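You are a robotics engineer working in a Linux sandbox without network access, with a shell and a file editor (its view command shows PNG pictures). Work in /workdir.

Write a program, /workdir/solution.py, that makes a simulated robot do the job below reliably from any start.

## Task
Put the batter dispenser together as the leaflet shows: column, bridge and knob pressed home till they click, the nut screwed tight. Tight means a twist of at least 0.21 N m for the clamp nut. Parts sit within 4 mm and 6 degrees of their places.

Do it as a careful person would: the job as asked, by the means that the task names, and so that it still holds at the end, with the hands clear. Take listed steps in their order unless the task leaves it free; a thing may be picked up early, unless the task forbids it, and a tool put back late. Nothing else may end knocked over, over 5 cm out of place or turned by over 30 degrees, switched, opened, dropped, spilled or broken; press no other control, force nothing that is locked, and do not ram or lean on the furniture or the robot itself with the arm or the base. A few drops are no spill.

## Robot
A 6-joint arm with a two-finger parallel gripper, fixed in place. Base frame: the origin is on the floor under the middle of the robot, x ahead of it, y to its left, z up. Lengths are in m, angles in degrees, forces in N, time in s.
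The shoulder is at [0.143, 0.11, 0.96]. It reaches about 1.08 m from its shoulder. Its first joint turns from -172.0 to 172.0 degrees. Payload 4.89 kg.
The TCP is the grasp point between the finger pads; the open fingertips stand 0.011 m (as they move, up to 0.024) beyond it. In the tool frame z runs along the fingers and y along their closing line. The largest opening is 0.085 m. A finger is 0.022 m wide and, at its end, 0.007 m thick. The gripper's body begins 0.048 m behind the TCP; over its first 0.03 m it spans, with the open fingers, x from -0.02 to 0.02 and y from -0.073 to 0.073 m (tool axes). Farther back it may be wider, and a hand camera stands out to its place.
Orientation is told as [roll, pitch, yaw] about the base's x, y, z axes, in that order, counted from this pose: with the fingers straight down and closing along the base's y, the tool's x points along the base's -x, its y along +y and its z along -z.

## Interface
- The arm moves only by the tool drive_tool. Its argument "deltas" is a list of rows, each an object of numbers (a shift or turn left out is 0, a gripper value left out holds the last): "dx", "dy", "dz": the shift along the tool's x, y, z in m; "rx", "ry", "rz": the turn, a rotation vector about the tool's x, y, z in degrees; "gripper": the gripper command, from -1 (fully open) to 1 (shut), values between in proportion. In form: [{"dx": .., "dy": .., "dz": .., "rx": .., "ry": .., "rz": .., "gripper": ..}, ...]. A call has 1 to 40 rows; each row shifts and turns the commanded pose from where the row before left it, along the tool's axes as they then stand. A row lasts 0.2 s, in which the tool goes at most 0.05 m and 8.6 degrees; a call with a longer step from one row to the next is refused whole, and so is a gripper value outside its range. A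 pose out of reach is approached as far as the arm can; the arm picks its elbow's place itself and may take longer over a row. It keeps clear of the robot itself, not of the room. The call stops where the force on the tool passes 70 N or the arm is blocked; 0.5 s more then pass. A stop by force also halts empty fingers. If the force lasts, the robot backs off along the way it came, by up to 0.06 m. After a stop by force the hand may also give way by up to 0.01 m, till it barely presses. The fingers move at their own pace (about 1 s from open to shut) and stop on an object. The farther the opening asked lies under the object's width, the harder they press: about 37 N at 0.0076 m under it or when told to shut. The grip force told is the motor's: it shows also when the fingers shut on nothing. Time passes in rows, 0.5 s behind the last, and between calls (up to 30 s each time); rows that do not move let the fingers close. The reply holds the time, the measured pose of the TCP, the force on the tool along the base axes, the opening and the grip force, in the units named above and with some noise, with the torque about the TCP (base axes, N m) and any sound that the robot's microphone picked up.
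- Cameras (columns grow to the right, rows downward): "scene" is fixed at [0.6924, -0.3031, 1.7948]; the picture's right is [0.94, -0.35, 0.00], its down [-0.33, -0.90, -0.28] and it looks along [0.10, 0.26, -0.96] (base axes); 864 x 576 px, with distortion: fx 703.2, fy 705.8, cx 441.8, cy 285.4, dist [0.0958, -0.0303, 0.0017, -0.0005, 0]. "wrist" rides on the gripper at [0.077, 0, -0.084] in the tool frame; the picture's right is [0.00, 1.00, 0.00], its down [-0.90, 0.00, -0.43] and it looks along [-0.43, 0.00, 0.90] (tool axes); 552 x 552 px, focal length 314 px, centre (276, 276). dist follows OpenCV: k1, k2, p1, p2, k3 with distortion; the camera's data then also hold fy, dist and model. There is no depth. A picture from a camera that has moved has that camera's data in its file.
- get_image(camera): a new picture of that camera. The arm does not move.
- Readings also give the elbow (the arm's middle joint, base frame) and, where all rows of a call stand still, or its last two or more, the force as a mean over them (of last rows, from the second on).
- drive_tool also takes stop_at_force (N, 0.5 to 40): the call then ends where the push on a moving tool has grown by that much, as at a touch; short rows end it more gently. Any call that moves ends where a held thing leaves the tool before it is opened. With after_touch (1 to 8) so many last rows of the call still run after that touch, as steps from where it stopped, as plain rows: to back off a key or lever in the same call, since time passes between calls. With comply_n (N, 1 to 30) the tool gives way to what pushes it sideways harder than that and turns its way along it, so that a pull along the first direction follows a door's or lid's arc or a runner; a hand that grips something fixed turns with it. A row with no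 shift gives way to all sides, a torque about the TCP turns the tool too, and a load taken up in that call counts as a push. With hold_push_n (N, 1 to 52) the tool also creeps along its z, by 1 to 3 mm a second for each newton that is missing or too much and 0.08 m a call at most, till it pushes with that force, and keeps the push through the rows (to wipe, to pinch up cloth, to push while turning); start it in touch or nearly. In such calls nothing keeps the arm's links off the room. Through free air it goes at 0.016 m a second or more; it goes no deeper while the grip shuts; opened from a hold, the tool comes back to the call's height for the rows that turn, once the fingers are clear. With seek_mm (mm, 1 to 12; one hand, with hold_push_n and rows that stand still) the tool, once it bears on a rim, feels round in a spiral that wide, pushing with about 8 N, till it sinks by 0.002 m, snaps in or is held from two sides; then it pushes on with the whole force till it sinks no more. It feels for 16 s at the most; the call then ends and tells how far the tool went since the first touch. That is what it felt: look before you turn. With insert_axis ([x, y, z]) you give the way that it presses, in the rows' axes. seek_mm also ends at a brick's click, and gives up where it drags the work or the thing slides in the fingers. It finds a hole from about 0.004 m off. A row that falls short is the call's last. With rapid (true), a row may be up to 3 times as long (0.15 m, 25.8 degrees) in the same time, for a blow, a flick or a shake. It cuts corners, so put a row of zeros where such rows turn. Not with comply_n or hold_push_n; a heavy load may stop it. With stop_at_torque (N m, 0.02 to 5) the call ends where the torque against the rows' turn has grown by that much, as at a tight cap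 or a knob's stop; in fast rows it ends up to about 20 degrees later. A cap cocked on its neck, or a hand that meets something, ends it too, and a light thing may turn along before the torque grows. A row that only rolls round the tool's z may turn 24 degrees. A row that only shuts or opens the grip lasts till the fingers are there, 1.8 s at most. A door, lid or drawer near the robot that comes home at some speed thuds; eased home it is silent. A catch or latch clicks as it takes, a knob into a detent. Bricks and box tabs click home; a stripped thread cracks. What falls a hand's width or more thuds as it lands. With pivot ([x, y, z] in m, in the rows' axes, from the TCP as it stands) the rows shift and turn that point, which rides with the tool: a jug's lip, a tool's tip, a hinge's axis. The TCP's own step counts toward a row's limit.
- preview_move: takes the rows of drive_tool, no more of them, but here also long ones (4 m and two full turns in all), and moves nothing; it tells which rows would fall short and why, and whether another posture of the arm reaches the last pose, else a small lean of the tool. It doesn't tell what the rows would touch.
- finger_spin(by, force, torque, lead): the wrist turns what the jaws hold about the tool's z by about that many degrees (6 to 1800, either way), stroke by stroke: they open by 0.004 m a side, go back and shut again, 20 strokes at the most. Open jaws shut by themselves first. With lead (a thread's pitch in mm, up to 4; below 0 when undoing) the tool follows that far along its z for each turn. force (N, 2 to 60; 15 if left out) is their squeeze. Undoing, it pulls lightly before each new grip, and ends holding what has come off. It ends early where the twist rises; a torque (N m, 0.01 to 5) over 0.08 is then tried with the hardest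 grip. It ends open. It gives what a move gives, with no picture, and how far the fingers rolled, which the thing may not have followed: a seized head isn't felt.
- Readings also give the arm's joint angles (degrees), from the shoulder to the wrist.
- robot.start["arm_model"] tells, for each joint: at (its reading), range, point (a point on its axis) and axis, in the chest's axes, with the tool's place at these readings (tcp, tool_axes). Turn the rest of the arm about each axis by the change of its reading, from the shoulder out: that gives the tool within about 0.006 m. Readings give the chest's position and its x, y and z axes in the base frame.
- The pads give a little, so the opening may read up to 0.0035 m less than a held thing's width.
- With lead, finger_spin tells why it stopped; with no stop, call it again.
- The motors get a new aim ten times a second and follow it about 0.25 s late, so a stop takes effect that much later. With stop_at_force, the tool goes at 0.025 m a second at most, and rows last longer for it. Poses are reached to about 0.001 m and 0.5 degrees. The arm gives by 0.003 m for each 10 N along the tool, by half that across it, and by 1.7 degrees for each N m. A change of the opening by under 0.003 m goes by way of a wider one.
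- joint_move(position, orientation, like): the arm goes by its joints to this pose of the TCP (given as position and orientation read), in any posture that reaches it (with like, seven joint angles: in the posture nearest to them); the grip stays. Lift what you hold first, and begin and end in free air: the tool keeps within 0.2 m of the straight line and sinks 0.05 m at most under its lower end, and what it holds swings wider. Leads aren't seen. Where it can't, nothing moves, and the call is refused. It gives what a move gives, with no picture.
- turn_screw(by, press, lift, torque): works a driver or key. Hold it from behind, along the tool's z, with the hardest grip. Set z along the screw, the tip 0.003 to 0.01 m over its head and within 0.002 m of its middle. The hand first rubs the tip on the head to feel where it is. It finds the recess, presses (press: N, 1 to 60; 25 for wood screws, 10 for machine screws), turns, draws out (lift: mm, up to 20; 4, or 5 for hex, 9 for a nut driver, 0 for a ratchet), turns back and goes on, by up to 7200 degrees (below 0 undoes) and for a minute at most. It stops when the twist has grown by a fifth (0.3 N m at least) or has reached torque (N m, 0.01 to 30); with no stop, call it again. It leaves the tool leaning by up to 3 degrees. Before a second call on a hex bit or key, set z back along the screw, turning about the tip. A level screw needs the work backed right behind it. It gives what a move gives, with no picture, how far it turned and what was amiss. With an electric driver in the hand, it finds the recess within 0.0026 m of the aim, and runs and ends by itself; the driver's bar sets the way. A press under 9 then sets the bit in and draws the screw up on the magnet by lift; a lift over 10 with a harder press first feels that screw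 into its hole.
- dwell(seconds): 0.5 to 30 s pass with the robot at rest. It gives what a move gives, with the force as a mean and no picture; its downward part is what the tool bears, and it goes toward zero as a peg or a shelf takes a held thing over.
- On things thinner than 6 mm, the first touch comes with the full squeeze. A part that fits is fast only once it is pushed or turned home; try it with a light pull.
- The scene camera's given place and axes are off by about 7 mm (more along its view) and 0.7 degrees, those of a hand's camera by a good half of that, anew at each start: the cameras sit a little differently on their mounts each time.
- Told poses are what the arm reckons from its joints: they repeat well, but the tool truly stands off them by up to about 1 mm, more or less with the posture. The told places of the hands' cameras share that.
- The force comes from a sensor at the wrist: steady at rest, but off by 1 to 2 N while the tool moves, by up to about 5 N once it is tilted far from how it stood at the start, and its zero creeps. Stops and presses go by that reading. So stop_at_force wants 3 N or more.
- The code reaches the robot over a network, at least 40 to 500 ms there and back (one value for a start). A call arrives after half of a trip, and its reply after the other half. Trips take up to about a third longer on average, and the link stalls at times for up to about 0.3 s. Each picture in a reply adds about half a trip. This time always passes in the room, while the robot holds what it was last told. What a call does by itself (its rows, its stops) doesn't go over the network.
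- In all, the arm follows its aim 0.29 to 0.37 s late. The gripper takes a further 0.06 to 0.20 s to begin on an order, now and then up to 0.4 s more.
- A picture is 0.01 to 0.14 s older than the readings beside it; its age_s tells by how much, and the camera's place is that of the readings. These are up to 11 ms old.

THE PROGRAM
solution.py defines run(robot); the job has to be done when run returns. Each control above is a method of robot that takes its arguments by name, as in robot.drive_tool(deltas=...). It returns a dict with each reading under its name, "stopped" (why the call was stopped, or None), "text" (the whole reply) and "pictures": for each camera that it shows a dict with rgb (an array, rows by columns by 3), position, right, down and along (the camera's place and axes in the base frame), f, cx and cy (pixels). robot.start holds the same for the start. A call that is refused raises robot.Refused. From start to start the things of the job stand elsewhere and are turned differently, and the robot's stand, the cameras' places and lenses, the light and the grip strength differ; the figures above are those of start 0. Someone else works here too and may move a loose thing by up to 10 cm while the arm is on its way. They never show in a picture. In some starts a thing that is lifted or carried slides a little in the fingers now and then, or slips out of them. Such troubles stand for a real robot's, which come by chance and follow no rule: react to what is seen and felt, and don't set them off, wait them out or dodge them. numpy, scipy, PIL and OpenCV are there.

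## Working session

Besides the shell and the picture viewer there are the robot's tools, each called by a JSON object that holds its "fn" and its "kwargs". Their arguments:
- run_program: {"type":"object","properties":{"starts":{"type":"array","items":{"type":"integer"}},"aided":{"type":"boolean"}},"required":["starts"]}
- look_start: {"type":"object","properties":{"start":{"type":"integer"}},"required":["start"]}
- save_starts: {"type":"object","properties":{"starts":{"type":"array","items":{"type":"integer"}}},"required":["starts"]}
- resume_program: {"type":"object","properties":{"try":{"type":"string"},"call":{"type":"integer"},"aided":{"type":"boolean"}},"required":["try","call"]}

Start 0 reads:
clock: 0.0
position: [0.4945, -0.1614, 1.0385]
orientation: [0.0, 0.0, 0.0]
wrist_force: [0.0, 0.0, 0.0]
moment: [0.0, 0.0, 0.0]
opening: 0.0853
grip_force: 0.1
joint angles: [-37.2, -4.6, 0.0, 109.9, 105.3, 90.0, -37.2]
elbow: [0.0369, 0.026, 1.384]
chest position: [0.0001, -0.0, 0.9602]
chest axes: [[1.0, 0.0, 0.0], [0.0, 1.0, 0.0], [0.0, 0.0, 1.0]]
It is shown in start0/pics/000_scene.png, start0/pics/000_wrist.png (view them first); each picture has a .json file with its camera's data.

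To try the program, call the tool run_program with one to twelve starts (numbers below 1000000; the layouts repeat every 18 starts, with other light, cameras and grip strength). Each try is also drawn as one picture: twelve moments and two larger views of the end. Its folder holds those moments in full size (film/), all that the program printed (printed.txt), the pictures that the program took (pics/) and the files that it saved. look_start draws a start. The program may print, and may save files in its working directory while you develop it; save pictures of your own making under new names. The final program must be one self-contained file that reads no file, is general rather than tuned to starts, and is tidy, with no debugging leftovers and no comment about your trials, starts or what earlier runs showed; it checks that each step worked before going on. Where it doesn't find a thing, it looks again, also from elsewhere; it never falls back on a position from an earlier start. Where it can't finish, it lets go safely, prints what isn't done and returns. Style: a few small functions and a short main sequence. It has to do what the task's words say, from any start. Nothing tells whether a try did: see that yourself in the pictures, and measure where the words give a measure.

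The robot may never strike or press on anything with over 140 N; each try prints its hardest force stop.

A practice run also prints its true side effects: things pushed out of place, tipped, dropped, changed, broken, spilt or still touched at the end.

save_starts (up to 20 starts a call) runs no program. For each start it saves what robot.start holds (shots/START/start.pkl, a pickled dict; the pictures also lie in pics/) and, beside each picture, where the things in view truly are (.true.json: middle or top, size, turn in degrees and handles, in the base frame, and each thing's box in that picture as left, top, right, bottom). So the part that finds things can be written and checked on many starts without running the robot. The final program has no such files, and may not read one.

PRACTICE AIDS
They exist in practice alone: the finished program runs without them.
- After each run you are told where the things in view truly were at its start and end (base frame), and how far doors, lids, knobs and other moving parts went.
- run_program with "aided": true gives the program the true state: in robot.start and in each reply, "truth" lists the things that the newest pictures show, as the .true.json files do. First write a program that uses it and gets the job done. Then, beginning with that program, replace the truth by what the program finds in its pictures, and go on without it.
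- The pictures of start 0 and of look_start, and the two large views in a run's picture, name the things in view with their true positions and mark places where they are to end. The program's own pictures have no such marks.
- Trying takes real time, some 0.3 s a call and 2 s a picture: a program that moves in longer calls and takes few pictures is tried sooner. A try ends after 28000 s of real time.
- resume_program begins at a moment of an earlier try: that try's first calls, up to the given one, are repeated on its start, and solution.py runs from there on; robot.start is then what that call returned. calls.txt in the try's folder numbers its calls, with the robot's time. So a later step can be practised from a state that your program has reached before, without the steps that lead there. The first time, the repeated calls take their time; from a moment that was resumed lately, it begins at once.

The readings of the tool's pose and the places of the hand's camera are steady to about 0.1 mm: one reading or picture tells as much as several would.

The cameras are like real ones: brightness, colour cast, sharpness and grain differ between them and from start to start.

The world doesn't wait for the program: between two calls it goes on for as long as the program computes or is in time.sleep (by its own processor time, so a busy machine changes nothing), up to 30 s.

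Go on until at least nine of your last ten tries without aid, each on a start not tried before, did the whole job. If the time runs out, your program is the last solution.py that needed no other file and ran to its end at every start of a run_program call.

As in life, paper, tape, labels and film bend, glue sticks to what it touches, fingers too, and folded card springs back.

```bash
cd /workdir; ls -laR . | head -50; cat start0/pics/*.json; nproc; free -g; python3 -c "import numpy, scipy, cv2, PIL, sys; print(sys.version, numpy.__version__, scipy.__version__, cv2.__version__, PIL.__version__)"
```

```text
.:
total 16
drwxr-xr-x  4 agent agent 4096 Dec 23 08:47 .
drwxr-xr-x 22 root  root  4096 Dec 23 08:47 ..
drwxr-xr-x  2 agent agent 4096 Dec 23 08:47 pics
drwxr-xr-x  3 agent agent 4096 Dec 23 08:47 start0

./pics:
total 8
drwxr-xr-x 2 agent agent 4096 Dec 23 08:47 .
drwxr-xr-x 4 agent agent 4096 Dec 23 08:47 ..

./start0:
total 12
drwxr-xr-x 3 agent agent 4096 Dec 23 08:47 .
drwxr-xr-x 4 agent agent 4096 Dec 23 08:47 ..
drwxr-xr-x 2 agent agent 4096 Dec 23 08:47 pics

./start0/pics:
total 980
drwxr-xr-x 2 agent agent   4096 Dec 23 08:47 .
drwxr-xr-x 3 agent agent   4096 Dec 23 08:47 ..
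-rw-r--r-- 1 agent agent    277 Jan  1  1970 000_scene.json
-rw-r--r-- 1 agent agent 608446 Jan  1  1970 000_scene.png
-rw-r--r-- 1 agent agent    198 Jan  1  1970 000_wrist.json
-rw-r--r-- 1 agent agent 374647 Jan  1  1970 000_wrist.png
{"position": [0.6924, -0.3031, 1.7948], "right": [0.9381, -0.3463, 0.0], "down": [-0.3328, -0.9015, -0.2767], "along": [0.0958, 0.2596, -0.961], "f": 703.2, "cx": 441.8, "cy": 285.4, "fy": 705.8, "dist": [0.0958, -0.0303, 0.0017, -0.0005, 0], "model": "radial", "age_s": 0.033}{"position": [0.4184, -0.1621, 1.1232], "right": [-0.0009, 1.0, -0.0011], "down": [0.9025, 0.0013, 0.4308], "along": [0.4308, -0.0005, -0.9025], "f": 314.0, "cx": 276.0, "cy": 276.0, "age_s": 0.037}2
               total        used        free      shared  buff/cache   available
Mem:               3           0           3           0           0           3
Swap:              0           0           0
3.13.15 (main, Aug  5 2026, 12:25:43) [GCC 15.3.0] 2.3.5 1.16.1 4.12.0 12.3.0
```

View /workdir/start0/pics/000_scene.png

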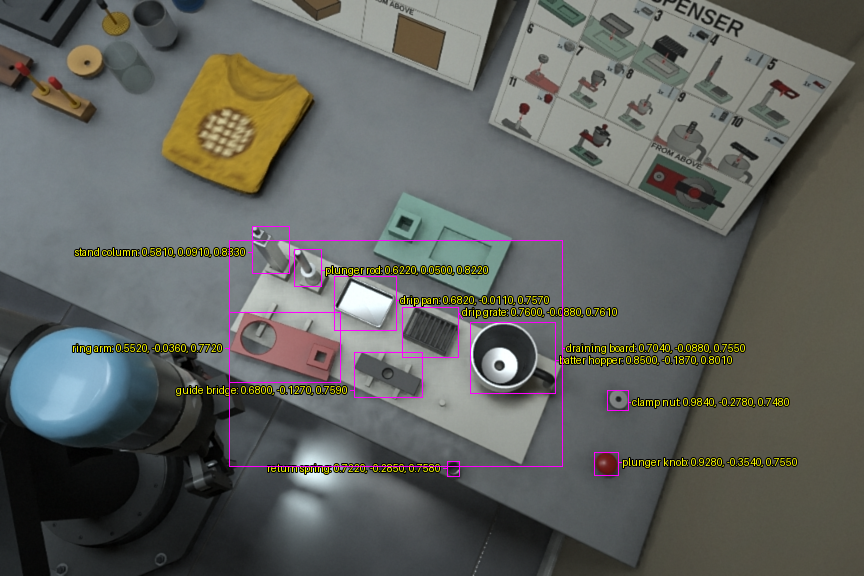

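View /workdir/start0/pics/000_wrist.png

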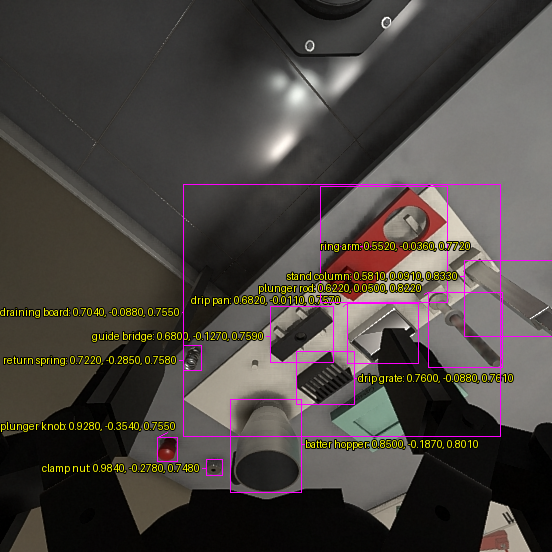

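{"fn": "save_starts", "kwargs": {"starts": [0,1,2,3,4,5,6,7,8,9,10,11,12,13,14,15,16,17]}}

```text
shots/0: start.pkl, pics/000_scene.true.json, pics/000_wrist.true.json
shots/1: start.pkl, pics/000_scene.true.json, pics/000_wrist.true.json
shots/2: start.pkl, pics/000_scene.true.json, pics/000_wrist.true.json
shots/3: start.pkl, pics/000_scene.true.json, pics/000_wrist.true.json
shots/4: start.pkl, pics/000_scene.true.json, pics/000_wrist.true.json
shots/5: start.pkl, pics/000_scene.true.json, pics/000_wrist.true.json
shots/6: start.pkl, pics/000_scene.true.json, pics/000_wrist.true.json
shots/7: start.pkl, pics/000_scene.true.json, pics/000_wrist.true.json
shots/8: start.pkl, pics/000_scene.true.json, pics/000_wrist.true.json
shots/9: start.pkl, pics/000_scene.true.json, pics/000_wrist.true.json
shots/10: start.pkl, pics/000_scene.true.json, pics/000_wrist.true.json
shots/11: start.pkl, pics/000_scene.true.json, pics/000_wrist.true.json
shots/12: start.pkl, pics/000_scene.true.json, pics/000_wrist.true.json
shots/13: start.pkl, pics/000_scene.true.json, pics/000_wrist.true.json
shots/14: start.pkl, pics/000_scene.true.json, pics/000_wrist.true.json
shots/15: start.pkl, pics/000_scene.true.json, pics/000_wrist.true.json
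shots/16: start.pkl, pics/000_scene.true.json, pics/000_wrist.true.json
shots/17: start.pkl, pics/000_scene.true.json, pics/000_wrist.true.json
```

```bash
cd /workdir; ls -R shots/0; cat shots/0/pics/000_scene.true.json; echo; python3 -c "
import pickle
d=pickle.load(open('shots/0/start.pkl','rb'))
for k,v in d.items():
    if k=='pictures':
        for c,p in v.items():
            print(c,{a:(b if a!='rgb' else b.shape) for a,b in p.items()})
    else: print(k,repr(v))
"
```

```text
shots/0:
pics
start.pkl

shots/0/pics:
000_scene.json
000_scene.png
000_scene.true.json
000_wrist.json
000_wrist.png
000_wrist.true.json
{"time_s": 0.0, "things": [{"name": "drip pan", "centre": [0.682, -0.011, 0.757], "size": [0.08, 0.056, 0.018], "yaw": -45.0, "tilt": 0, "foot_top_z": [0.748, 0.766], "box": [334, 276, 396, 330]}, {"name": "drip grate", "centre": [0.76, -0.088, 0.761], "size": [0.071, 0.048, 0.026], "yaw": -45.0, "tilt": 0, "foot_top_z": [0.748, 0.774], "box": [402, 307, 458, 357]}, {"name": "ring arm", "centre": [0.552, -0.036, 0.772], "size": [0.147, 0.06, 0.024], "yaw": 143.0, "tilt": 10, "foot_top_z": [0.748, 0.797], "box": [229, 312, 340, 382]}, {"name": "batter hopper", "centre": [0.85, -0.187, 0.801], "size": [0.126, 0.09, 0.107], "yaw": -45.0, "tilt": 0, "foot_top_z": [0.748, 0.855], "handles": [[0.888, -0.225, 0.812]], "box": [470, 322, 555, 393]}, {"name": "plunger rod", "centre": [0.622, 0.05, 0.822], "size": [0.024, 0.024, 0.14], "yaw": -45.0, "tilt": 0, "foot_top_z": [0.752, 0.892], "box": [294, 249, 321, 286]}, {"name": "return spring", "centre": [0.722, -0.285, 0.758], "size": [0.02, 0.02, 0.036], "yaw": -42.0, "tilt": 0, "foot_top_z": [0.74, 0.776], "box": [447, 461, 459, 476]}, {"name": "stand column", "centre": [0.581, 0.091, 0.833], "size": [0.02, 0.02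, 0.17], "yaw": -45.0, "tilt": 0, "foot_top_z": [0.748, 0.918], "box": [252, 226, 289, 273]}, {"name": "clamp nut", "centre": [0.984, -0.278, 0.748], "size": [0.028, 0.028, 0.016], "yaw": 8.0, "tilt": 0, "foot_top_z": [0.74, 0.756], "box": [607, 390, 628, 410]}, {"name": "guide bridge", "centre": [0.68, -0.127, 0.759], "size": [0.098, 0.026, 0.019], "yaw": -45.0, "tilt": 0, "foot_top_z": [0.75, 0.769], "box": [354, 352, 422, 397]}, {"name": "plunger knob", "centre": [0.928, -0.354, 0.755], "size": [0.03, 0.03, 0.03], "yaw": -45.0, "tilt": 0, "foot_top_z": [0.74, 0.77], "box": [594, 452, 618, 475]}, {"name": "draining board", "centre": [0.704, -0.088, 0.755], "size": [0.48, 0.16, 0.03], "yaw": -45.0, "tilt": 0, "foot_top_z": [0.74, 0.77], "box": [229, 240, 562, 466]}]}
stopped None
text 'clock: 0.0\nposition: [0.4945, -0.1614, 1.0385]\norientation: [0.0, 0.0, 0.0]\nwrist_force: [0.0, 0.0, 0.0]\nmoment: [0.0, 0.0, 0.0]\nopening: 0.0853\ngrip_force: 0.1\njoint angles: [-37.2, -4.6, 0.0, 109.9, 105.3, 90.0, -37.2]\nelbow: [0.0369, 0.026, 1.384]\nchest position: [0.0001, -0.0, 0.9602]\nchest axes: [[1.0, 0.0, 0.0], [0.0, 1.0, 0.0], [0.0, 0.0, 1.0]]'
clock 0.0
position [0.4945, -0.1614, 1.0385]
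orientation [0.0, 0.0, 0.0]
wrist_force [0.0, 0.0, 0.0]
moment [0.0, 0.0, 0.0]
opening 0.0853
grip_force 0.1
joint angles [-37.2, -4.6, 0.0, 109.9, 105.3, 90.0, -37.2]
elbow [0.0369, 0.026, 1.384]
chest position [0.0001, -0.0, 0.9602]
chest axes [[1.0, 0.0, 0.0], [0.0, 1.0, 0.0], [0.0, 0.0, 1.0]]
scene {'position': array([ 0.6924, -0.3031,  1.7948]), 'right': array([ 0.9381, -0.3463,  0.    ]), 'down': array([-0.3328, -0.9015, -0.2767]), 'along': array([ 0.0958,  0.2596, -0.961 ]), 'f': 703.2, 'cx': 441.8, 'cy': 285.4, 'fy': 705.8, 'dist': array([ 0.0958, -0.0303,  0.0017, -0.0005,  0.    ]), 'model': 'radial', 'age_s': 0.033, 'rgb': (576, 864, 3)}
wrist {'position': array([ 0.4184, -0.1621,  1.1232]), 'right': array([-9.0e-04,  1.0e+00, -1.1e-03]), 'down': array([0.9025, 0.0013, 0.4308]), 'along': array([ 4.308e-01, -5.000e-04, -9.025e-01]), 'f': 314.0, 'cx': 276.0, 'cy': 276.0, 'age_s': 0.037, 'rgb': (552, 552, 3)}
arm_model {'at': [-37.17, -4.65, 0.0, 109.9, 105.27, 90.03, -37.17], 'range': [[-170.0, 170.0], [-95.0, 112.0], [0.0, 0.0], [2.0, 164.0], [-66.0, 273.0], [-170.0, 170.0], [-175.0, 175.0]], 'point': [[0.06, 0.0, 0.0], [0.1434, 0.11, 0.0], [0.1434, 0.11, 0.0], [0.0368, 0.0264, 0.4236], [0.3381, -0.2021, 0.3205], [0.4149, -0.1009, 0.3205], [0.4945, -0.1614, 0.2205]], 'axis': [[0.0, 0.0, 1.0], [0.6042, 0.7968, 0.0], [0.0, 0.0, 0.0], [0.6042, 0.7968, 0.0], [-0.6042, -0.7968, 0.0], [-0.7968, 0.6042, -0.0003], [0.0, -0.0006, -1.0]], 'slides': [False, False, False, False, False, False, False], 'tcp': [0.4945, -0.1615, 0.0784], 'tool_axes': [[-1.0, 0.0, 0.0], [0.0, 1.0, -0.0006], [0.0, -0.0006, -1.0]]}
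```

```bash
cd /workdir; mkdir -p tmp; python3 -c "
from PIL import Image
for g in range(3):
    W=Image.new('RGB',(864*2,576*3))
    for i in range(6):
        s=g*6+i
        W.paste(Image.open(f'shots/{s}/pics/000_scene.png'),((i%2)*864,(i//2)*576))
    W.save(f'tmp/sheet{g}.png')
"
python3 -c "
import json,pickle
for s in range(18):
    d=pickle.load(open(f'shots/{s}/start.pkl','rb'))
    print(s,d['position'],d['orientation'],d['joint angles'],d['chest position'], d['pictures']['scene']['position'],d['pictures']['scene']['f'],d['pictures']['wrist']['f'])
    for t in json.load(open(f'shots/{s}/pics/000_scene.true.json'))['things']:
        print('   ',t['name'],t['centre'],t['size'],t['yaw'],t['tilt'],t['foot_top_z'],t.get('handles',''))
"
```

```text
0 [0.4945, -0.1614, 1.0385] [0.0, 0.0, 0.0] [-37.2, -4.6, 0.0, 109.9, 105.3, 90.0, -37.2] [0.0001, -0.0, 0.9602] [ 0.6924 -0.3031  1.7948] 703.2 314.0
    drip pan [0.682, -0.011, 0.757] [0.08, 0.056, 0.018] -45.0 0 [0.748, 0.766] 
    drip grate [0.76, -0.088, 0.761] [0.071, 0.048, 0.026] -45.0 0 [0.748, 0.774] 
    ring arm [0.552, -0.036, 0.772] [0.147, 0.06, 0.024] 143.0 10 [0.748, 0.797] 
    batter hopper [0.85, -0.187, 0.801] [0.126, 0.09, 0.107] -45.0 0 [0.748, 0.855] [[0.888, -0.225, 0.812]]
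    plunger rod [0.622, 0.05, 0.822] [0.024, 0.024, 0.14] -45.0 0 [0.752, 0.892] 
    return spring [0.722, -0.285, 0.758] [0.02, 0.02, 0.036] -42.0 0 [0.74, 0.776] 
    stand column [0.581, 0.091, 0.833] [0.02, 0.02, 0.17] -45.0 0 [0.748, 0.918] 
    clamp nut [0.984, -0.278, 0.748] [0.028, 0.028, 0.016] 8.0 0 [0.74, 0.756] 
    guide bridge [0.68, -0.127, 0.759] [0.098, 0.026, 0.019] -45.0 0 [0.75, 0.769] 
    plunger knob [0.928, -0.354, 0.755] [0.03, 0.03, 0.03] -45.0 0 [0.74, 0.77] 
    draining board [0.704, -0.088, 0.755] [0.48, 0.16, 0.03] -45.0 0 [0.74, 0.77] 
1 [0.3646, 0.3676, 1.0685] [0.0, 0.1, 0.0] [34.1, -3.6, 0.0, 104.4, 100.8, 90.0, 34.1] [-0.0, 0.0001, 0.96] [ 0.6778 -0.1854  1.8233] 631.5 314.0
    drip pan [0.753, 0.131, 0.757] [0.08, 0.056, 0.018] -45.0 0 [0.748, 0.766] 
    drip grate [0.831, 0.053, 0.761] [0.071, 0.048, 0.026] -45.0 0 [0.748, 0.774] 
    ring arm [0.562, 0.297, 0.752] [0.147, 0.06, 0.024] 104.0 0 [0.74, 0.764] 
    batter hopper [0.92, -0.045, 0.801] [0.126, 0.09, 0.107] -45.0 0 [0.748, 0.855] [[0.959, -0.083, 0.812]]
    plunger rod [0.692, 0.192, 0.822] [0.024, 0.024, 0.14] -45.0 0 [0.752, 0.892] 
    return spring [0.701, -0.03, 0.758] [0.02, 0.02, 0.036] 107.0 0 [0.74, 0.776] 
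    stand column [0.651, 0.233, 0.833] [0.02, 0.02, 0.17] -45.0 0 [0.748, 0.918] 
    clamp nut [1.066, -0.156, 0.748] [0.028, 0.028, 0.016] 60.0 0 [0.74, 0.756] 
    guide bridge [0.75, 0.015, 0.759] [0.098, 0.026, 0.019] -45.0 0 [0.75, 0.769] 
    plunger knob [0.733, -0.067, 0.755] [0.03, 0.03, 0.03] -141.0 0 [0.74, 0.77] 
    drip needle [0.426, 0.606, 0.792] [0.016, 0.016, 0.088] 135.0 0 [0.748, 0.836] 
    drip needle [0.387, 0.646, 0.792] [0.016, 0.016, 0.088] 135.0 0 [0.748, 0.836] 
    coffee flask [0.525, 0.635, 0.776] [0.054, 0.054, 0.072] -45.0 0 [0.74, 0.812] 
    folded yellow t-shirt [0.661, 0.492, 0.771] [0.189, 0.229, 0.021] -44.0 0 [0.761, 0.782] 
2 [0.5437, -0.0906, 0.9985] [0.0, 0.0, 0.0] [-26.4, 1.2, 0.0, 110.4, 111.6, 90.0, -26.4] [0.0, -0.0, 0.9599] [ 0.9069 -0.2452  1.8377] 649.5 314.0
    drip pan [0.753, -0.011, 0.757] [0.08, 0.056, 0.018] -45.0 0 [0.748, 0.766] 
    drip grate [0.831, -0.088, 0.761] [0.071, 0.048, 0.026] -45.0 0 [0.748, 0.774] 
    ring arm [0.589, 0.004, 0.77] [0.147, 0.06, 0.024] 150.0 0 [0.758, 0.782] 
    batter hopper [0.92, -0.187, 0.801] [0.126, 0.09, 0.107] -45.0 0 [0.748, 0.855] [[0.959, -0.225, 0.812]]
    plunger rod [0.692, 0.05, 0.822] [0.024, 0.024, 0.14] -45.0 0 [0.752, 0.892] 
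    return spring [0.691, -0.162, 0.758] [0.02, 0.02, 0.036] 107.0 0 [0.74, 0.776] 
    stand column [0.651, 0.091, 0.833] [0.02, 0.02, 0.17] -45.0 0 [0.748, 0.918] 
    clamp nut [0.752, -0.217, 0.748] [0.028, 0.028, 0.016] -45.0 0 [0.74, 0.756] 
    guide bridge [0.75, -0.127, 0.759] [0.098, 0.026, 0.019] -45.0 0 [0.75, 0.769] 
    plunger knob [0.817, -0.293, 0.755] [0.03, 0.03, 0.03] 157.0 0 [0.74, 0.77] 
    draining board [0.774, -0.088, 0.755] [0.48, 0.16, 0.03] -45.0 0 [0.74, 0.77] 
    dispenser base [0.898, 0.035, 0.761] [0.19, 0.11, 0.042] -45.0 0 [0.74, 0.782] 
3 [0.5571, 0.062, 1.0014] [0.0, 0.0, 0.0] [-8.4, 2.3, 0.0, 108.9, 111.2, 90.0, -8.4] [-0.0001, 0.0001, 0.9598] [ 0.8055 -0.3035  1.8495] 743.9 314.0
    drip pan [0.788, -0.046, 0.757] [0.08, 0.056, 0.018] -45.0 0 [0.748, 0.766] 
    drip grate [0.866, -0.124, 0.761] [0.071, 0.048, 0.026] -45.0 0 [0.748, 0.774] 
    ring arm [0.64, -0.044, 0.77] [0.147, 0.06, 0.024] -19.0 0 [0.758, 0.782] 
    batter hopper [0.956, -0.222, 0.801] [0.126, 0.09, 0.107] -45.0 0 [0.748, 0.855] [[0.994, -0.26, 0.812]]
    plunger rod [0.728, 0.015, 0.822] [0.024, 0.024, 0.14] -45.0 0 [0.752, 0.892] 
    return spring [1.001, -0.374, 0.758] [0.02, 0.02, 0.036] 110.0 0 [0.74, 0.776] 
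    stand column [0.687, 0.056, 0.833] [0.02, 0.02, 0.17] -45.0 0 [0.748, 0.918] 
    clamp nut [0.95, -0.416, 0.748] [0.028, 0.028, 0.016] 32.0 0 [0.74, 0.756] 
    guide bridge [0.786, -0.162, 0.759] [0.098, 0.026, 0.019] -45.0 0 [0.75, 0.769] 
    plunger knob [0.693, -0.171, 0.755] [0.03, 0.03, 0.03] 98.0 0 [0.74, 0.77] 
    folded yellow t-shirt [0.696, 0.315, 0.771] [0.189, 0.229, 0.021] -44.0 0 [0.761, 0.782] 
    folded yellow t-shirt [0.7, 0.325, 0.75] [0.189, 0.229, 0.021] -46.0 0 [0.738, 0.762] 
    draining board [0.81, -0.124, 0.755] [0.48, 0.16, 0.03] -45.0 0 [0.74, 0.77] 
    drip needle [0.462, 0.429, 0.792] [0.016, 0.016, 0.088] 135.0 0 [0.748, 0.836] 
4 [0.5295, 0.1465, 0.9972] [0.0, 0.0, 0.0] [1.6, 1.3, 0.0, 110.5, 111.8, 90.0, 1.5] [-0.0001, 0.0, 0.9602] [ 0.6949 -0.1637  1.7854] 708.3 314.0
    drip pan [0.788, 0.166, 0.757] [0.08, 0.056, 0.018] -45.0 0 [0.748, 0.766] 
    drip grate [0.866, 0.088, 0.761] [0.071, 0.048, 0.026] -45.0 0 [0.748, 0.774] 
    ring arm [0.621, 0.211, 0.766] [0.147, 0.06, 0.024] -51.0 11 [0.74, 0.792] 
    batter hopper [0.956, -0.01, 0.801] [0.126, 0.09, 0.107] -45.0 0 [0.748, 0.855] [[0.994, -0.048, 0.812]]
    plunger rod [0.728, 0.227, 0.822] [0.024, 0.024, 0.14] -45.0 0 [0.752, 0.892] 
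    return spring [0.762, -0.02, 0.758] [0.02, 0.02, 0.036] 99.0 0 [0.74, 0.776] 
    stand column [0.687, 0.268, 0.833] [0.02, 0.02, 0.17] -45.0 0 [0.748, 0.918] 
    clamp nut [0.718, 0.015, 0.748] [0.028, 0.028, 0.016] 26.0 0 [0.74, 0.756] 
    guide bridge [0.786, 0.05, 0.759] [0.098, 0.026, 0.019] -45.0 0 [0.75, 0.769] 
    plunger knob [0.888, -0.165, 0.755] [0.03, 0.03, 0.03] -164.0 0 [0.74, 0.77] 
    draining board [0.81, 0.088, 0.755] [0.48, 0.16, 0.03] -45.0 0 [0.74, 0.77] 
5 [0.3919, -0.2579, 1.0115] [0.0, 0.0, 0.0] [-56.5, -9.9, 0.0, 118.5, 108.6, 90.0, -56.5] [-0.0001, -0.0001, 0.9599] [ 0.5345 -0.1657  1.8524] 684.8 314.0
    drip pan [0.612, 0.06, 0.757] [0.08, 0.056, 0.018] -45.0 0 [0.748, 0.766] 
    drip grate [0.689, -0.018, 0.761] [0.071, 0.048, 0.026] -45.0 0 [0.748, 0.774] 
    ring arm [0.573, 0.21, 0.752] [0.147, 0.06, 0.024] -40.0 0 [0.74, 0.764] 
    batter hopper [0.779, -0.116, 0.801] [0.126, 0.09, 0.107] -45.0 0 [0.748, 0.855] [[0.817, -0.154, 0.812]]
    plunger rod [0.551, 0.121, 0.822] [0.024, 0.024, 0.14] -45.0 0 [0.752, 0.892] 
    return spring [0.69, -0.251, 0.758] [0.02, 0.02, 0.036] -55.0 0 [0.74, 0.776] 
    stand column [0.51, 0.162, 0.833] [0.02, 0.02, 0.17] -45.0 0 [0.748, 0.918] 
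    clamp nut [0.706, -0.164, 0.756] [0.028, 0.028, 0.016] 135.0 0 [0.748, 0.764] 
    guide bridge [0.609, -0.056, 0.759] [0.098, 0.026, 0.019] -45.0 0 [0.75, 0.769] 
    plunger knob [0.51, -0.065, 0.755] [0.03, 0.03, 0.03] -138.0 0 [0.74, 0.77] 
    draining board [0.633, -0.018, 0.755] [0.48, 0.16, 0.03] -45.0 0 [0.74, 0.77] 
6 [0.476, 0.4098, 1.0658] [0.0, 0.0, -0.1] [31.3, 11.2, 0.0, 89.0, 100.2, 90.0, 31.3] [-0.0001, -0.0, 0.9599] [ 0.7367 -0.0896  1.8629] 656.3 314.0
    drip pan [0.647, 0.095, 0.757] [0.08, 0.056, 0.018] -45.0 0 [0.748, 0.766] 
    drip grate [0.725, 0.018, 0.761] [0.071, 0.048, 0.026] -45.0 0 [0.748, 0.774] 
    ring arm [0.496, 0.112, 0.773] [0.147, 0.06, 0.024] -39.0 14 [0.743, 0.803] 
    batter hopper [0.814, -0.08, 0.801] [0.126, 0.09, 0.107] -45.0 0 [0.748, 0.855] [[0.853, -0.119, 0.812]]
    plunger rod [0.586, 0.156, 0.822] [0.024, 0.024, 0.14] -45.0 0 [0.752, 0.892] 
    return spring [0.937, -0.186, 0.758] [0.02, 0.02, 0.036] -137.0 0 [0.74, 0.776] 
    stand column [0.545, 0.197, 0.833] [0.02, 0.02, 0.17] -45.0 0 [0.748, 0.918] 
    clamp nut [0.741, -0.129, 0.756] [0.028, 0.028, 0.016] 135.0 0 [0.748, 0.764] 
    guide bridge [0.644, -0.021, 0.759] [0.098, 0.026, 0.019] -45.0 0 [0.75, 0.769] 
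    plunger knob [0.91, -0.287, 0.755] [0.03, 0.03, 0.03] -124.0 0 [0.74, 0.77] 
    folded yellow t-shirt [0.555, 0.456, 0.771] [0.189, 0.229, 0.021] -44.0 0 [0.761, 0.782] 
    folded yellow t-shirt [0.559, 0.466, 0.75] [0.189, 0.229, 0.021] -46.0 0 [0.738, 0.762] 
    drip needle [0.32, 0.571, 0.792] [0.016, 0.016, 0.088] 135.0 0 [0.748, 0.836] 
    coffee flask [0.419, 0.6, 0.776] [0.054, 0.054, 0.072] -45.0 0 [0.74, 0.812] 
    grounds cup [0.48, 0.661, 0.774] [0.054, 0.054, 0.068] -45.0 0 [0.74, 0.808] 
    cork funnel [0.35, 0.654, 0.748] [0.056, 0.056, 0.016] 135.0 0 [0.74, 0.756] 
7 [0.4898, -0.1281, 1.0798] [-0.1, 0.0, 0.1] [-34.0, -8.1, 0.0, 106.7, 98.7, 90.1, -34.0] [-0.0, -0.0001, 0.9601] [ 0.7697 -0.24    1.8267] 716.6 314.0
    drip pan [0.647, 0.025, 0.757] [0.08, 0.056, 0.018] -45.0 0 [0.748, 0.766] 
    drip grate [0.725, -0.053, 0.761] [0.071, 0.048, 0.026] -45.0 0 [0.748, 0.774] 
    ring arm [0.454, 0.089, 0.763] [0.147, 0.06, 0.024] -22.0 9 [0.74, 0.786] 
    batter hopper [0.814, -0.151, 0.801] [0.126, 0.09, 0.107] -45.0 0 [0.748, 0.855] [[0.853, -0.19, 0.812]]
    plunger rod [0.586, 0.086, 0.822] [0.024, 0.024, 0.14] -45.0 0 [0.752, 0.892] 
    return spring [0.837, -0.28, 0.758] [0.02, 0.02, 0.036] 12.0 0 [0.74, 0.776] 
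    stand column [0.545, 0.127, 0.833] [0.02, 0.02, 0.17] -45.0 0 [0.748, 0.918] 
    clamp nut [0.709, -0.261, 0.748] [0.028, 0.028, 0.016] -113.0 0 [0.74, 0.756] 
    guide bridge [0.644, -0.091, 0.759] [0.098, 0.026, 0.019] -45.0 0 [0.75, 0.769] 
    plunger knob [0.749, -0.299, 0.755] [0.03, 0.03, 0.03] 34.0 0 [0.74, 0.77] 
    draining board [0.668, -0.053, 0.755] [0.48, 0.16, 0.03] -45.0 0 [0.74, 0.77] 
8 [0.4514, -0.1388, 1.0483] [0.0, 0.0, 0.0] [-38.3, -12.2, 0.0, 114.7, 102.6, 90.0, -38.3] [0.0002, 0.0001, 0.96] [ 0.3484 -0.0436  1.78  ] 510.2 314.0
    drip pan [0.612, 0.06, 0.757] [0.08, 0.056, 0.018] -45.0 0 [0.748, 0.766] 
    drip grate [0.689, -0.018, 0.761] [0.071, 0.048, 0.026] -45.0 0 [0.748, 0.774] 
    ring arm [0.459, 0.039, 0.765] [0.147, 0.06, 0.024] 129.0 28 [0.74, 0.789] 
    batter hopper [0.779, -0.116, 0.801] [0.126, 0.09, 0.107] -45.0 0 [0.748, 0.855] [[0.817, -0.154, 0.812]]
    plunger rod [0.551, 0.121, 0.822] [0.024, 0.024, 0.14] -45.0 0 [0.752, 0.892] 
    return spring [0.563, -0.112, 0.758] [0.02, 0.02, 0.036] -108.0 0 [0.74, 0.776] 
    stand column [0.51, 0.162, 0.833] [0.02, 0.02, 0.17] -45.0 0 [0.748, 0.918] 
    clamp nut [0.668, -0.223, 0.748] [0.028, 0.028, 0.016] -151.0 0 [0.74, 0.756] 
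    guide bridge [0.609, -0.056, 0.759] [0.098, 0.026, 0.019] -45.0 0 [0.75, 0.769] 
    plunger knob [0.758, -0.289, 0.755] [0.03, 0.03, 0.03] -72.0 0 [0.74, 0.77] 
    draining board [0.633, -0.018, 0.755] [0.48, 0.16, 0.03] -45.0 0 [0.74, 0.77] 
9 [0.6305, -0.0642, 1.0277] [0.0, 0.1, 0.0] [-19.9, 11.0, 0.0, 94.8, 105.8, 90.0, -19.9] [0.0001, -0.0, 0.9599] [ 0.7238 -0.0382  1.8547] 621.5 314.0
    drip pan [0.647, 0.095, 0.757] [0.08, 0.056, 0.018] -45.0 0 [0.748, 0.766] 
    drip grate [0.725, 0.018, 0.761] [0.071, 0.048, 0.026] -45.0 0 [0.748, 0.774] 
    ring arm [0.423, 0.167, 0.757] [0.147, 0.06, 0.024] 95.0 11 [0.74, 0.775] 
    batter hopper [0.814, -0.08, 0.801] [0.126, 0.09, 0.107] -45.0 0 [0.748, 0.855] [[0.853, -0.119, 0.812]]
    plunger rod [0.586, 0.156, 0.822] [0.024, 0.024, 0.14] -45.0 0 [0.752, 0.892] 
    return spring [0.603, -0.085, 0.758] [0.02, 0.02, 0.036] 35.0 0 [0.74, 0.776] 
    stand column [0.545, 0.197, 0.833] [0.02, 0.02, 0.17] -45.0 0 [0.748, 0.918] 
    clamp nut [0.896, -0.28, 0.748] [0.028, 0.028, 0.016] -160.0 0 [0.74, 0.756] 
    guide bridge [0.644, -0.021, 0.759] [0.098, 0.026, 0.019] -45.0 0 [0.75, 0.769] 
    plunger knob [0.665, -0.145, 0.755] [0.03, 0.03, 0.03] -154.0 0 [0.74, 0.77] 
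    draining board [0.668, 0.018, 0.755] [0.48, 0.16, 0.03] -45.0 0 [0.74, 0.77] 
    dispenser base [0.792, 0.141, 0.761] [0.19, 0.11, 0.042] -45.0 0 [0.74, 0.782] 
10 [0.3669, 0.2839, 0.9955] [0.0, 0.0, 0.1] [24.0, -9.4, 0.0, 120.6, 111.2, 89.9, 23.9] [0.0001, -0.0001, 0.96] [ 0.6175 -0.1056  1.8964] 570.4 314.0
    drip pan [0.859, 0.025, 0.757] [0.08, 0.056, 0.018] -45.0 0 [0.748, 0.766] 
    drip grate [0.937, -0.053, 0.761] [0.071, 0.048, 0.026] -45.0 0 [0.748, 0.774] 
    ring arm [0.837, 0.174, 0.752] [0.147, 0.06, 0.024] 120.0 0 [0.74, 0.764] 
    batter hopper [1.027, -0.151, 0.801] [0.126, 0.09, 0.107] -45.0 0 [0.748, 0.855] [[1.065, -0.19, 0.812]]
    plunger rod [0.798, 0.086, 0.822] [0.024, 0.024, 0.14] -45.0 0 [0.752, 0.892] 
    return spring [0.685, -0.025, 0.758] [0.02, 0.02, 0.036] 13.0 0 [0.74, 0.776] 
    stand column [0.757, 0.127, 0.833] [0.02, 0.02, 0.17] -45.0 0 [0.748, 0.918] 
    clamp nut [0.878, -0.205, 0.748] [0.028, 0.028, 0.016] 144.0 0 [0.74, 0.756] 
    guide bridge [0.856, -0.091, 0.759] [0.098, 0.026, 0.019] -45.0 0 [0.75, 0.769] 
    plunger knob [0.921, -0.261, 0.755] [0.03, 0.03, 0.03] -85.0 0 [0.74, 0.77] 
    drip needle [0.532, 0.5, 0.792] [0.016, 0.016, 0.088] 135.0 0 [0.748, 0.836] 
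    drip needle [0.493, 0.54, 0.792] [0.016, 0.016, 0.088] 135.0 0 [0.748, 0.836] 
    coffee flask [0.631, 0.529, 0.776] [0.054, 0.054, 0.072] -45.0 0 [0.74, 0.812] 
    cork funnel [0.562, 0.583, 0.748] [0.056, 0.056, 0.016] 135.0 0 [0.74, 0.756] 
11 [0.5142, 0.2853, 1.0533] [0.0, 0.0, 0.0] [17.7, 5.0, 0.0, 97.9, 102.9, 90.0, 17.7] [0.0001, -0.0001, 0.9599] [ 0.9275 -0.0695  1.8656] 631.1 314.0
    drip pan [0.788, 0.166, 0.757] [0.08, 0.056, 0.018] -45.0 0 [0.748, 0.766] 
    drip grate [0.866, 0.088, 0.761] [0.071, 0.048, 0.026] -45.0 0 [0.748, 0.774] 
    ring arm [0.593, 0.219, 0.763] [0.147, 0.06, 0.024] 140.0 9 [0.74, 0.786] 
    batter hopper [0.956, -0.01, 0.801] [0.126, 0.09, 0.107] -45.0 0 [0.748, 0.855] [[0.994, -0.048, 0.812]]
    plunger rod [0.728, 0.227, 0.822] [0.024, 0.024, 0.14] -45.0 0 [0.752, 0.892] 
    return spring [0.861, -0.14, 0.758] [0.02, 0.02, 0.036] -63.0 0 [0.74, 0.776] 
    stand column [0.687, 0.268, 0.833] [0.02, 0.02, 0.17] -45.0 0 [0.748, 0.918] 
    clamp nut [0.882, -0.058, 0.756] [0.028, 0.028, 0.016] 135.0 0 [0.748, 0.764] 
    guide bridge [0.786, 0.05, 0.759] [0.098, 0.026, 0.019] -45.0 0 [0.75, 0.769] 
    plunger knob [1.039, -0.226, 0.755] [0.03, 0.03, 0.03] -91.0 0 [0.74, 0.77] 
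    folded yellow t-shirt [0.696, 0.527, 0.771] [0.189, 0.229, 0.021] -44.0 0 [0.761, 0.782] 
    folded yellow t-shirt [0.7, 0.537, 0.75] [0.189, 0.229, 0.021] -46.0 0 [0.738, 0.762] 
12 [0.5169, -0.2621, 1.0406] [0.0, 0.0, 0.0] [-44.6, 4.1, 0.0, 100.9, 105.0, 90.0, -44.6] [0.0001, 0.0002, 0.96] [ 0.8466 -0.3476  1.7973] 676.2 314.0
    drip pan [0.753, 0.06, 0.757] [0.08, 0.056, 0.018] -45.0 0 [0.748, 0.766] 
    drip grate [0.831, -0.018, 0.761] [0.071, 0.048, 0.026] -45.0 0 [0.748, 0.774] 
    ring arm [0.629, 0.065, 0.77] [0.147, 0.06, 0.024] -45.0 0 [0.758, 0.782] 
    batter hopper [0.92, -0.116, 0.801] [0.126, 0.09, 0.107] -45.0 0 [0.748, 0.855] [[0.959, -0.154, 0.812]]
    plunger rod [0.692, 0.121, 0.822] [0.024, 0.024, 0.14] -45.0 0 [0.752, 0.892] 
    return spring [0.932, -0.291, 0.758] [0.02, 0.02, 0.036] 108.0 0 [0.74, 0.776] 
    stand column [0.651, 0.162, 0.833] [0.02, 0.02, 0.17] -45.0 0 [0.748, 0.918] 
    clamp nut [0.993, -0.317, 0.748] [0.028, 0.028, 0.016] -50.0 0 [0.74, 0.756] 
    guide bridge [0.75, -0.056, 0.759] [0.098, 0.026, 0.019] -45.0 0 [0.75, 0.769] 
    plunger knob [0.805, -0.217, 0.755] [0.03, 0.03, 0.03] 36.0 0 [0.74, 0.77] 
13 [0.5807, -0.0774, 0.988] [0.0, 0.0, 0.0] [-23.2, 6.5, 0.0, 106.4, 112.9, 90.0, -23.2] [-0.0, -0.0001, 0.96] [ 0.8586 -0.3103  1.8532] 641.1 314.0
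    drip pan [0.788, 0.025, 0.757] [0.08, 0.056, 0.018] -45.0 0 [0.748, 0.766] 
    drip grate [0.866, -0.053, 0.761] [0.071, 0.048, 0.026] -45.0 0 [0.748, 0.774] 
    ring arm [0.551, 0.09, 0.757] [0.147, 0.06, 0.024] 138.0 4 [0.74, 0.774] 
    batter hopper [0.956, -0.151, 0.801] [0.126, 0.09, 0.107] -45.0 0 [0.748, 0.855] [[0.994, -0.19, 0.812]]
    plunger rod [0.728, 0.086, 0.822] [0.024, 0.024, 0.14] -45.0 0 [0.752, 0.892] 
    return spring [0.846, -0.158, 0.766] [0.02, 0.02, 0.036] -45.0 0 [0.748, 0.784] 
    stand column [0.687, 0.127, 0.833] [0.02, 0.02, 0.17] -45.0 0 [0.748, 0.918] 
    clamp nut [0.795, -0.199, 0.748] [0.028, 0.028, 0.016] 108.0 0 [0.74, 0.756] 
    guide bridge [0.786, -0.091, 0.759] [0.098, 0.026, 0.019] -45.0 0 [0.75, 0.769] 
    plunger knob [0.925, -0.242, 0.763] [0.03, 0.03, 0.03] 135.0 0 [0.748, 0.778] 
    draining board [0.81, -0.053, 0.755] [0.48, 0.16, 0.03] -45.0 0 [0.74, 0.77] 
    dispenser base [0.933, 0.071, 0.761] [0.19, 0.11, 0.042] -45.0 0 [0.74, 0.782] 
14 [0.6093, -0.1272, 1.0047] [0.0, 0.0, 0.0] [-26.8, 10.6, 0.0, 98.9, 109.5, 90.0, -26.8] [-0.0001, -0.0, 0.9599] [ 0.7459 -0.1003  1.8639] 682.9 314.0
    drip pan [0.718, 0.095, 0.757] [0.08, 0.056, 0.018] -45.0 0 [0.748, 0.766] 
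    drip grate [0.795, 0.018, 0.761] [0.071, 0.048, 0.026] -45.0 0 [0.748, 0.774] 
    ring arm [0.523, 0.145, 0.762] [0.147, 0.06, 0.024] -28.0 8 [0.74, 0.785] 
    batter hopper [0.885, -0.08, 0.801] [0.126, 0.09, 0.107] -45.0 0 [0.748, 0.855] [[0.923, -0.119, 0.812]]
    plunger rod [0.657, 0.156, 0.822] [0.024, 0.024, 0.14] -45.0 0 [0.752, 0.892] 
    return spring [0.848, -0.254, 0.758] [0.02, 0.02, 0.036] 130.0 0 [0.74, 0.776] 
    stand column [0.616, 0.197, 0.833] [0.02, 0.02, 0.17] -45.0 0 [0.748, 0.918] 
    clamp nut [0.624, -0.045, 0.748] [0.028, 0.028, 0.016] 59.0 0 [0.74, 0.756] 
    guide bridge [0.715, -0.021, 0.759] [0.098, 0.026, 0.019] -45.0 0 [0.75, 0.769] 
    plunger knob [0.763, -0.166, 0.755] [0.03, 0.03, 0.03] 31.0 0 [0.74, 0.77] 
    draining board [0.739, 0.018, 0.755] [0.48, 0.16, 0.03] -45.0 0 [0.74, 0.77] 
    dispenser base [0.863, 0.141, 0.761] [0.19, 0.11, 0.042] -45.0 0 [0.74, 0.782] 
15 [0.4649, -0.4338, 1.0899] [-0.1, 0.0, 0.0] [-60.0, 12.0, 0.0, 84.4, 96.5, 90.0, -60.0] [-0.0, -0.0001, 0.96] [ 0.4089 -0.2793  1.8212] 571.8 314.0
    drip pan [0.753, -0.011, 0.757] [0.08, 0.056, 0.018] -45.0 0 [0.748, 0.766] 
    drip grate [0.831, -0.088, 0.761] [0.071, 0.048, 0.026] -45.0 0 [0.748, 0.774] 
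    ring arm [0.548, 0.035, 0.763] [0.147, 0.06, 0.024] -68.0 8 [0.74, 0.786] 
    batter hopper [0.92, -0.187, 0.801] [0.126, 0.09, 0.107] -45.0 0 [0.748, 0.855] [[0.959, -0.225, 0.812]]
    plunger rod [0.692, 0.05, 0.822] [0.024, 0.024, 0.14] -45.0 0 [0.752, 0.892] 
    return spring [0.801, -0.265, 0.758] [0.02, 0.02, 0.036] -91.0 0 [0.74, 0.776] 
    stand column [0.651, 0.091, 0.833] [0.02, 0.02, 0.17] -45.0 0 [0.748, 0.918] 
    clamp nut [0.683, -0.163, 0.748] [0.028, 0.028, 0.016] -32.0 0 [0.74, 0.756] 
    guide bridge [0.75, -0.127, 0.759] [0.098, 0.026, 0.019] -45.0 0 [0.75, 0.769] 
    plunger knob [0.85, -0.315, 0.755] [0.03, 0.03, 0.03] -136.0 0 [0.74, 0.77] 
16 [0.4425, -0.1979, 1.0797] [-0.1, 0.1, 0.0] [-45.4, -10.6, 0.0, 108.9, 98.2, 90.1, -45.5] [0.0001, -0.0, 0.9599] [ 0.6192 -0.2268  1.8277] 714.2 314.0
    drip pan [0.682, -0.011, 0.757] [0.08, 0.056, 0.018] -45.0 0 [0.748, 0.766] 
    drip grate [0.76, -0.088, 0.761] [0.071, 0.048, 0.026] -45.0 0 [0.748, 0.774] 
    ring arm [0.48, 0.131, 0.756] [0.147, 0.06, 0.024] 138.0 3 [0.74, 0.772] 
    batter hopper [0.85, -0.187, 0.801] [0.126, 0.09, 0.107] -45.0 0 [0.748, 0.855] [[0.888, -0.225, 0.812]]
    plunger rod [0.622, 0.05, 0.822] [0.024, 0.024, 0.14] -45.0 0 [0.752, 0.892] 
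    return spring [0.73, -0.277, 0.758] [0.02, 0.02, 0.036] 89.0 0 [0.74, 0.776] 
    stand column [0.581, 0.091, 0.833] [0.02, 0.02, 0.17] -45.0 0 [0.748, 0.918] 
    clamp nut [0.687, -0.237, 0.748] [0.028, 0.028, 0.016] 82.0 0 [0.74, 0.756] 
    guide bridge [0.68, -0.127, 0.759] [0.098, 0.026, 0.019] -45.0 0 [0.75, 0.769] 
    plunger knob [0.942, -0.3, 0.755] [0.03, 0.03, 0.03] -134.0 0 [0.74, 0.77] 
    draining board [0.704, -0.088, 0.755] [0.48, 0.16, 0.03] -45.0 0 [0.74, 0.77] 
17 [0.5189, 0.1648, 1.0584] [0.0, 0.0, 0.0] [3.8, -1.9, 0.0, 104.3, 102.3, 90.0, 3.8] [0.0001, -0.0001, 0.9598] [ 0.951  -0.1171  1.8076] 651.9 314.0
    drip pan [0.788, 0.166, 0.757] [0.08, 0.056, 0.018] -45.0 0 [0.748, 0.766] 
    drip grate [0.866, 0.088, 0.761] [0.071, 0.048, 0.026] -45.0 0 [0.748, 0.774] 
    ring arm [0.665, 0.171, 0.77] [0.147, 0.06, 0.024] -45.0 0 [0.758, 0.782] 
    batter hopper [0.956, -0.01, 0.801] [0.126, 0.09, 0.107] -45.0 0 [0.748, 0.855] [[0.994, -0.048, 0.812]]
    plunger rod [0.728, 0.227, 0.822] [0.024, 0.024, 0.14] -45.0 0 [0.752, 0.892] 
    return spring [0.764, -0.028, 0.758] [0.02, 0.02, 0.036] 70.0 0 [0.74, 0.776] 
    stand column [0.687, 0.268, 0.833] [0.02, 0.02, 0.17] -45.0 0 [0.748, 0.918] 
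    clamp nut [0.864, -0.128, 0.748] [0.028, 0.028, 0.016] 163.0 0 [0.74, 0.756] 
    guide bridge [0.786, 0.05, 0.759] [0.098, 0.026, 0.019] -45.0 0 [0.75, 0.769] 
    plunger knob [0.952, -0.208, 0.755] [0.03, 0.03, 0.03] -23.0 0 [0.74, 0.77] 
    draining board [0.81, 0.088, 0.755] [0.48, 0.16, 0.03] -45.0 0 [0.74, 0.77] 
```

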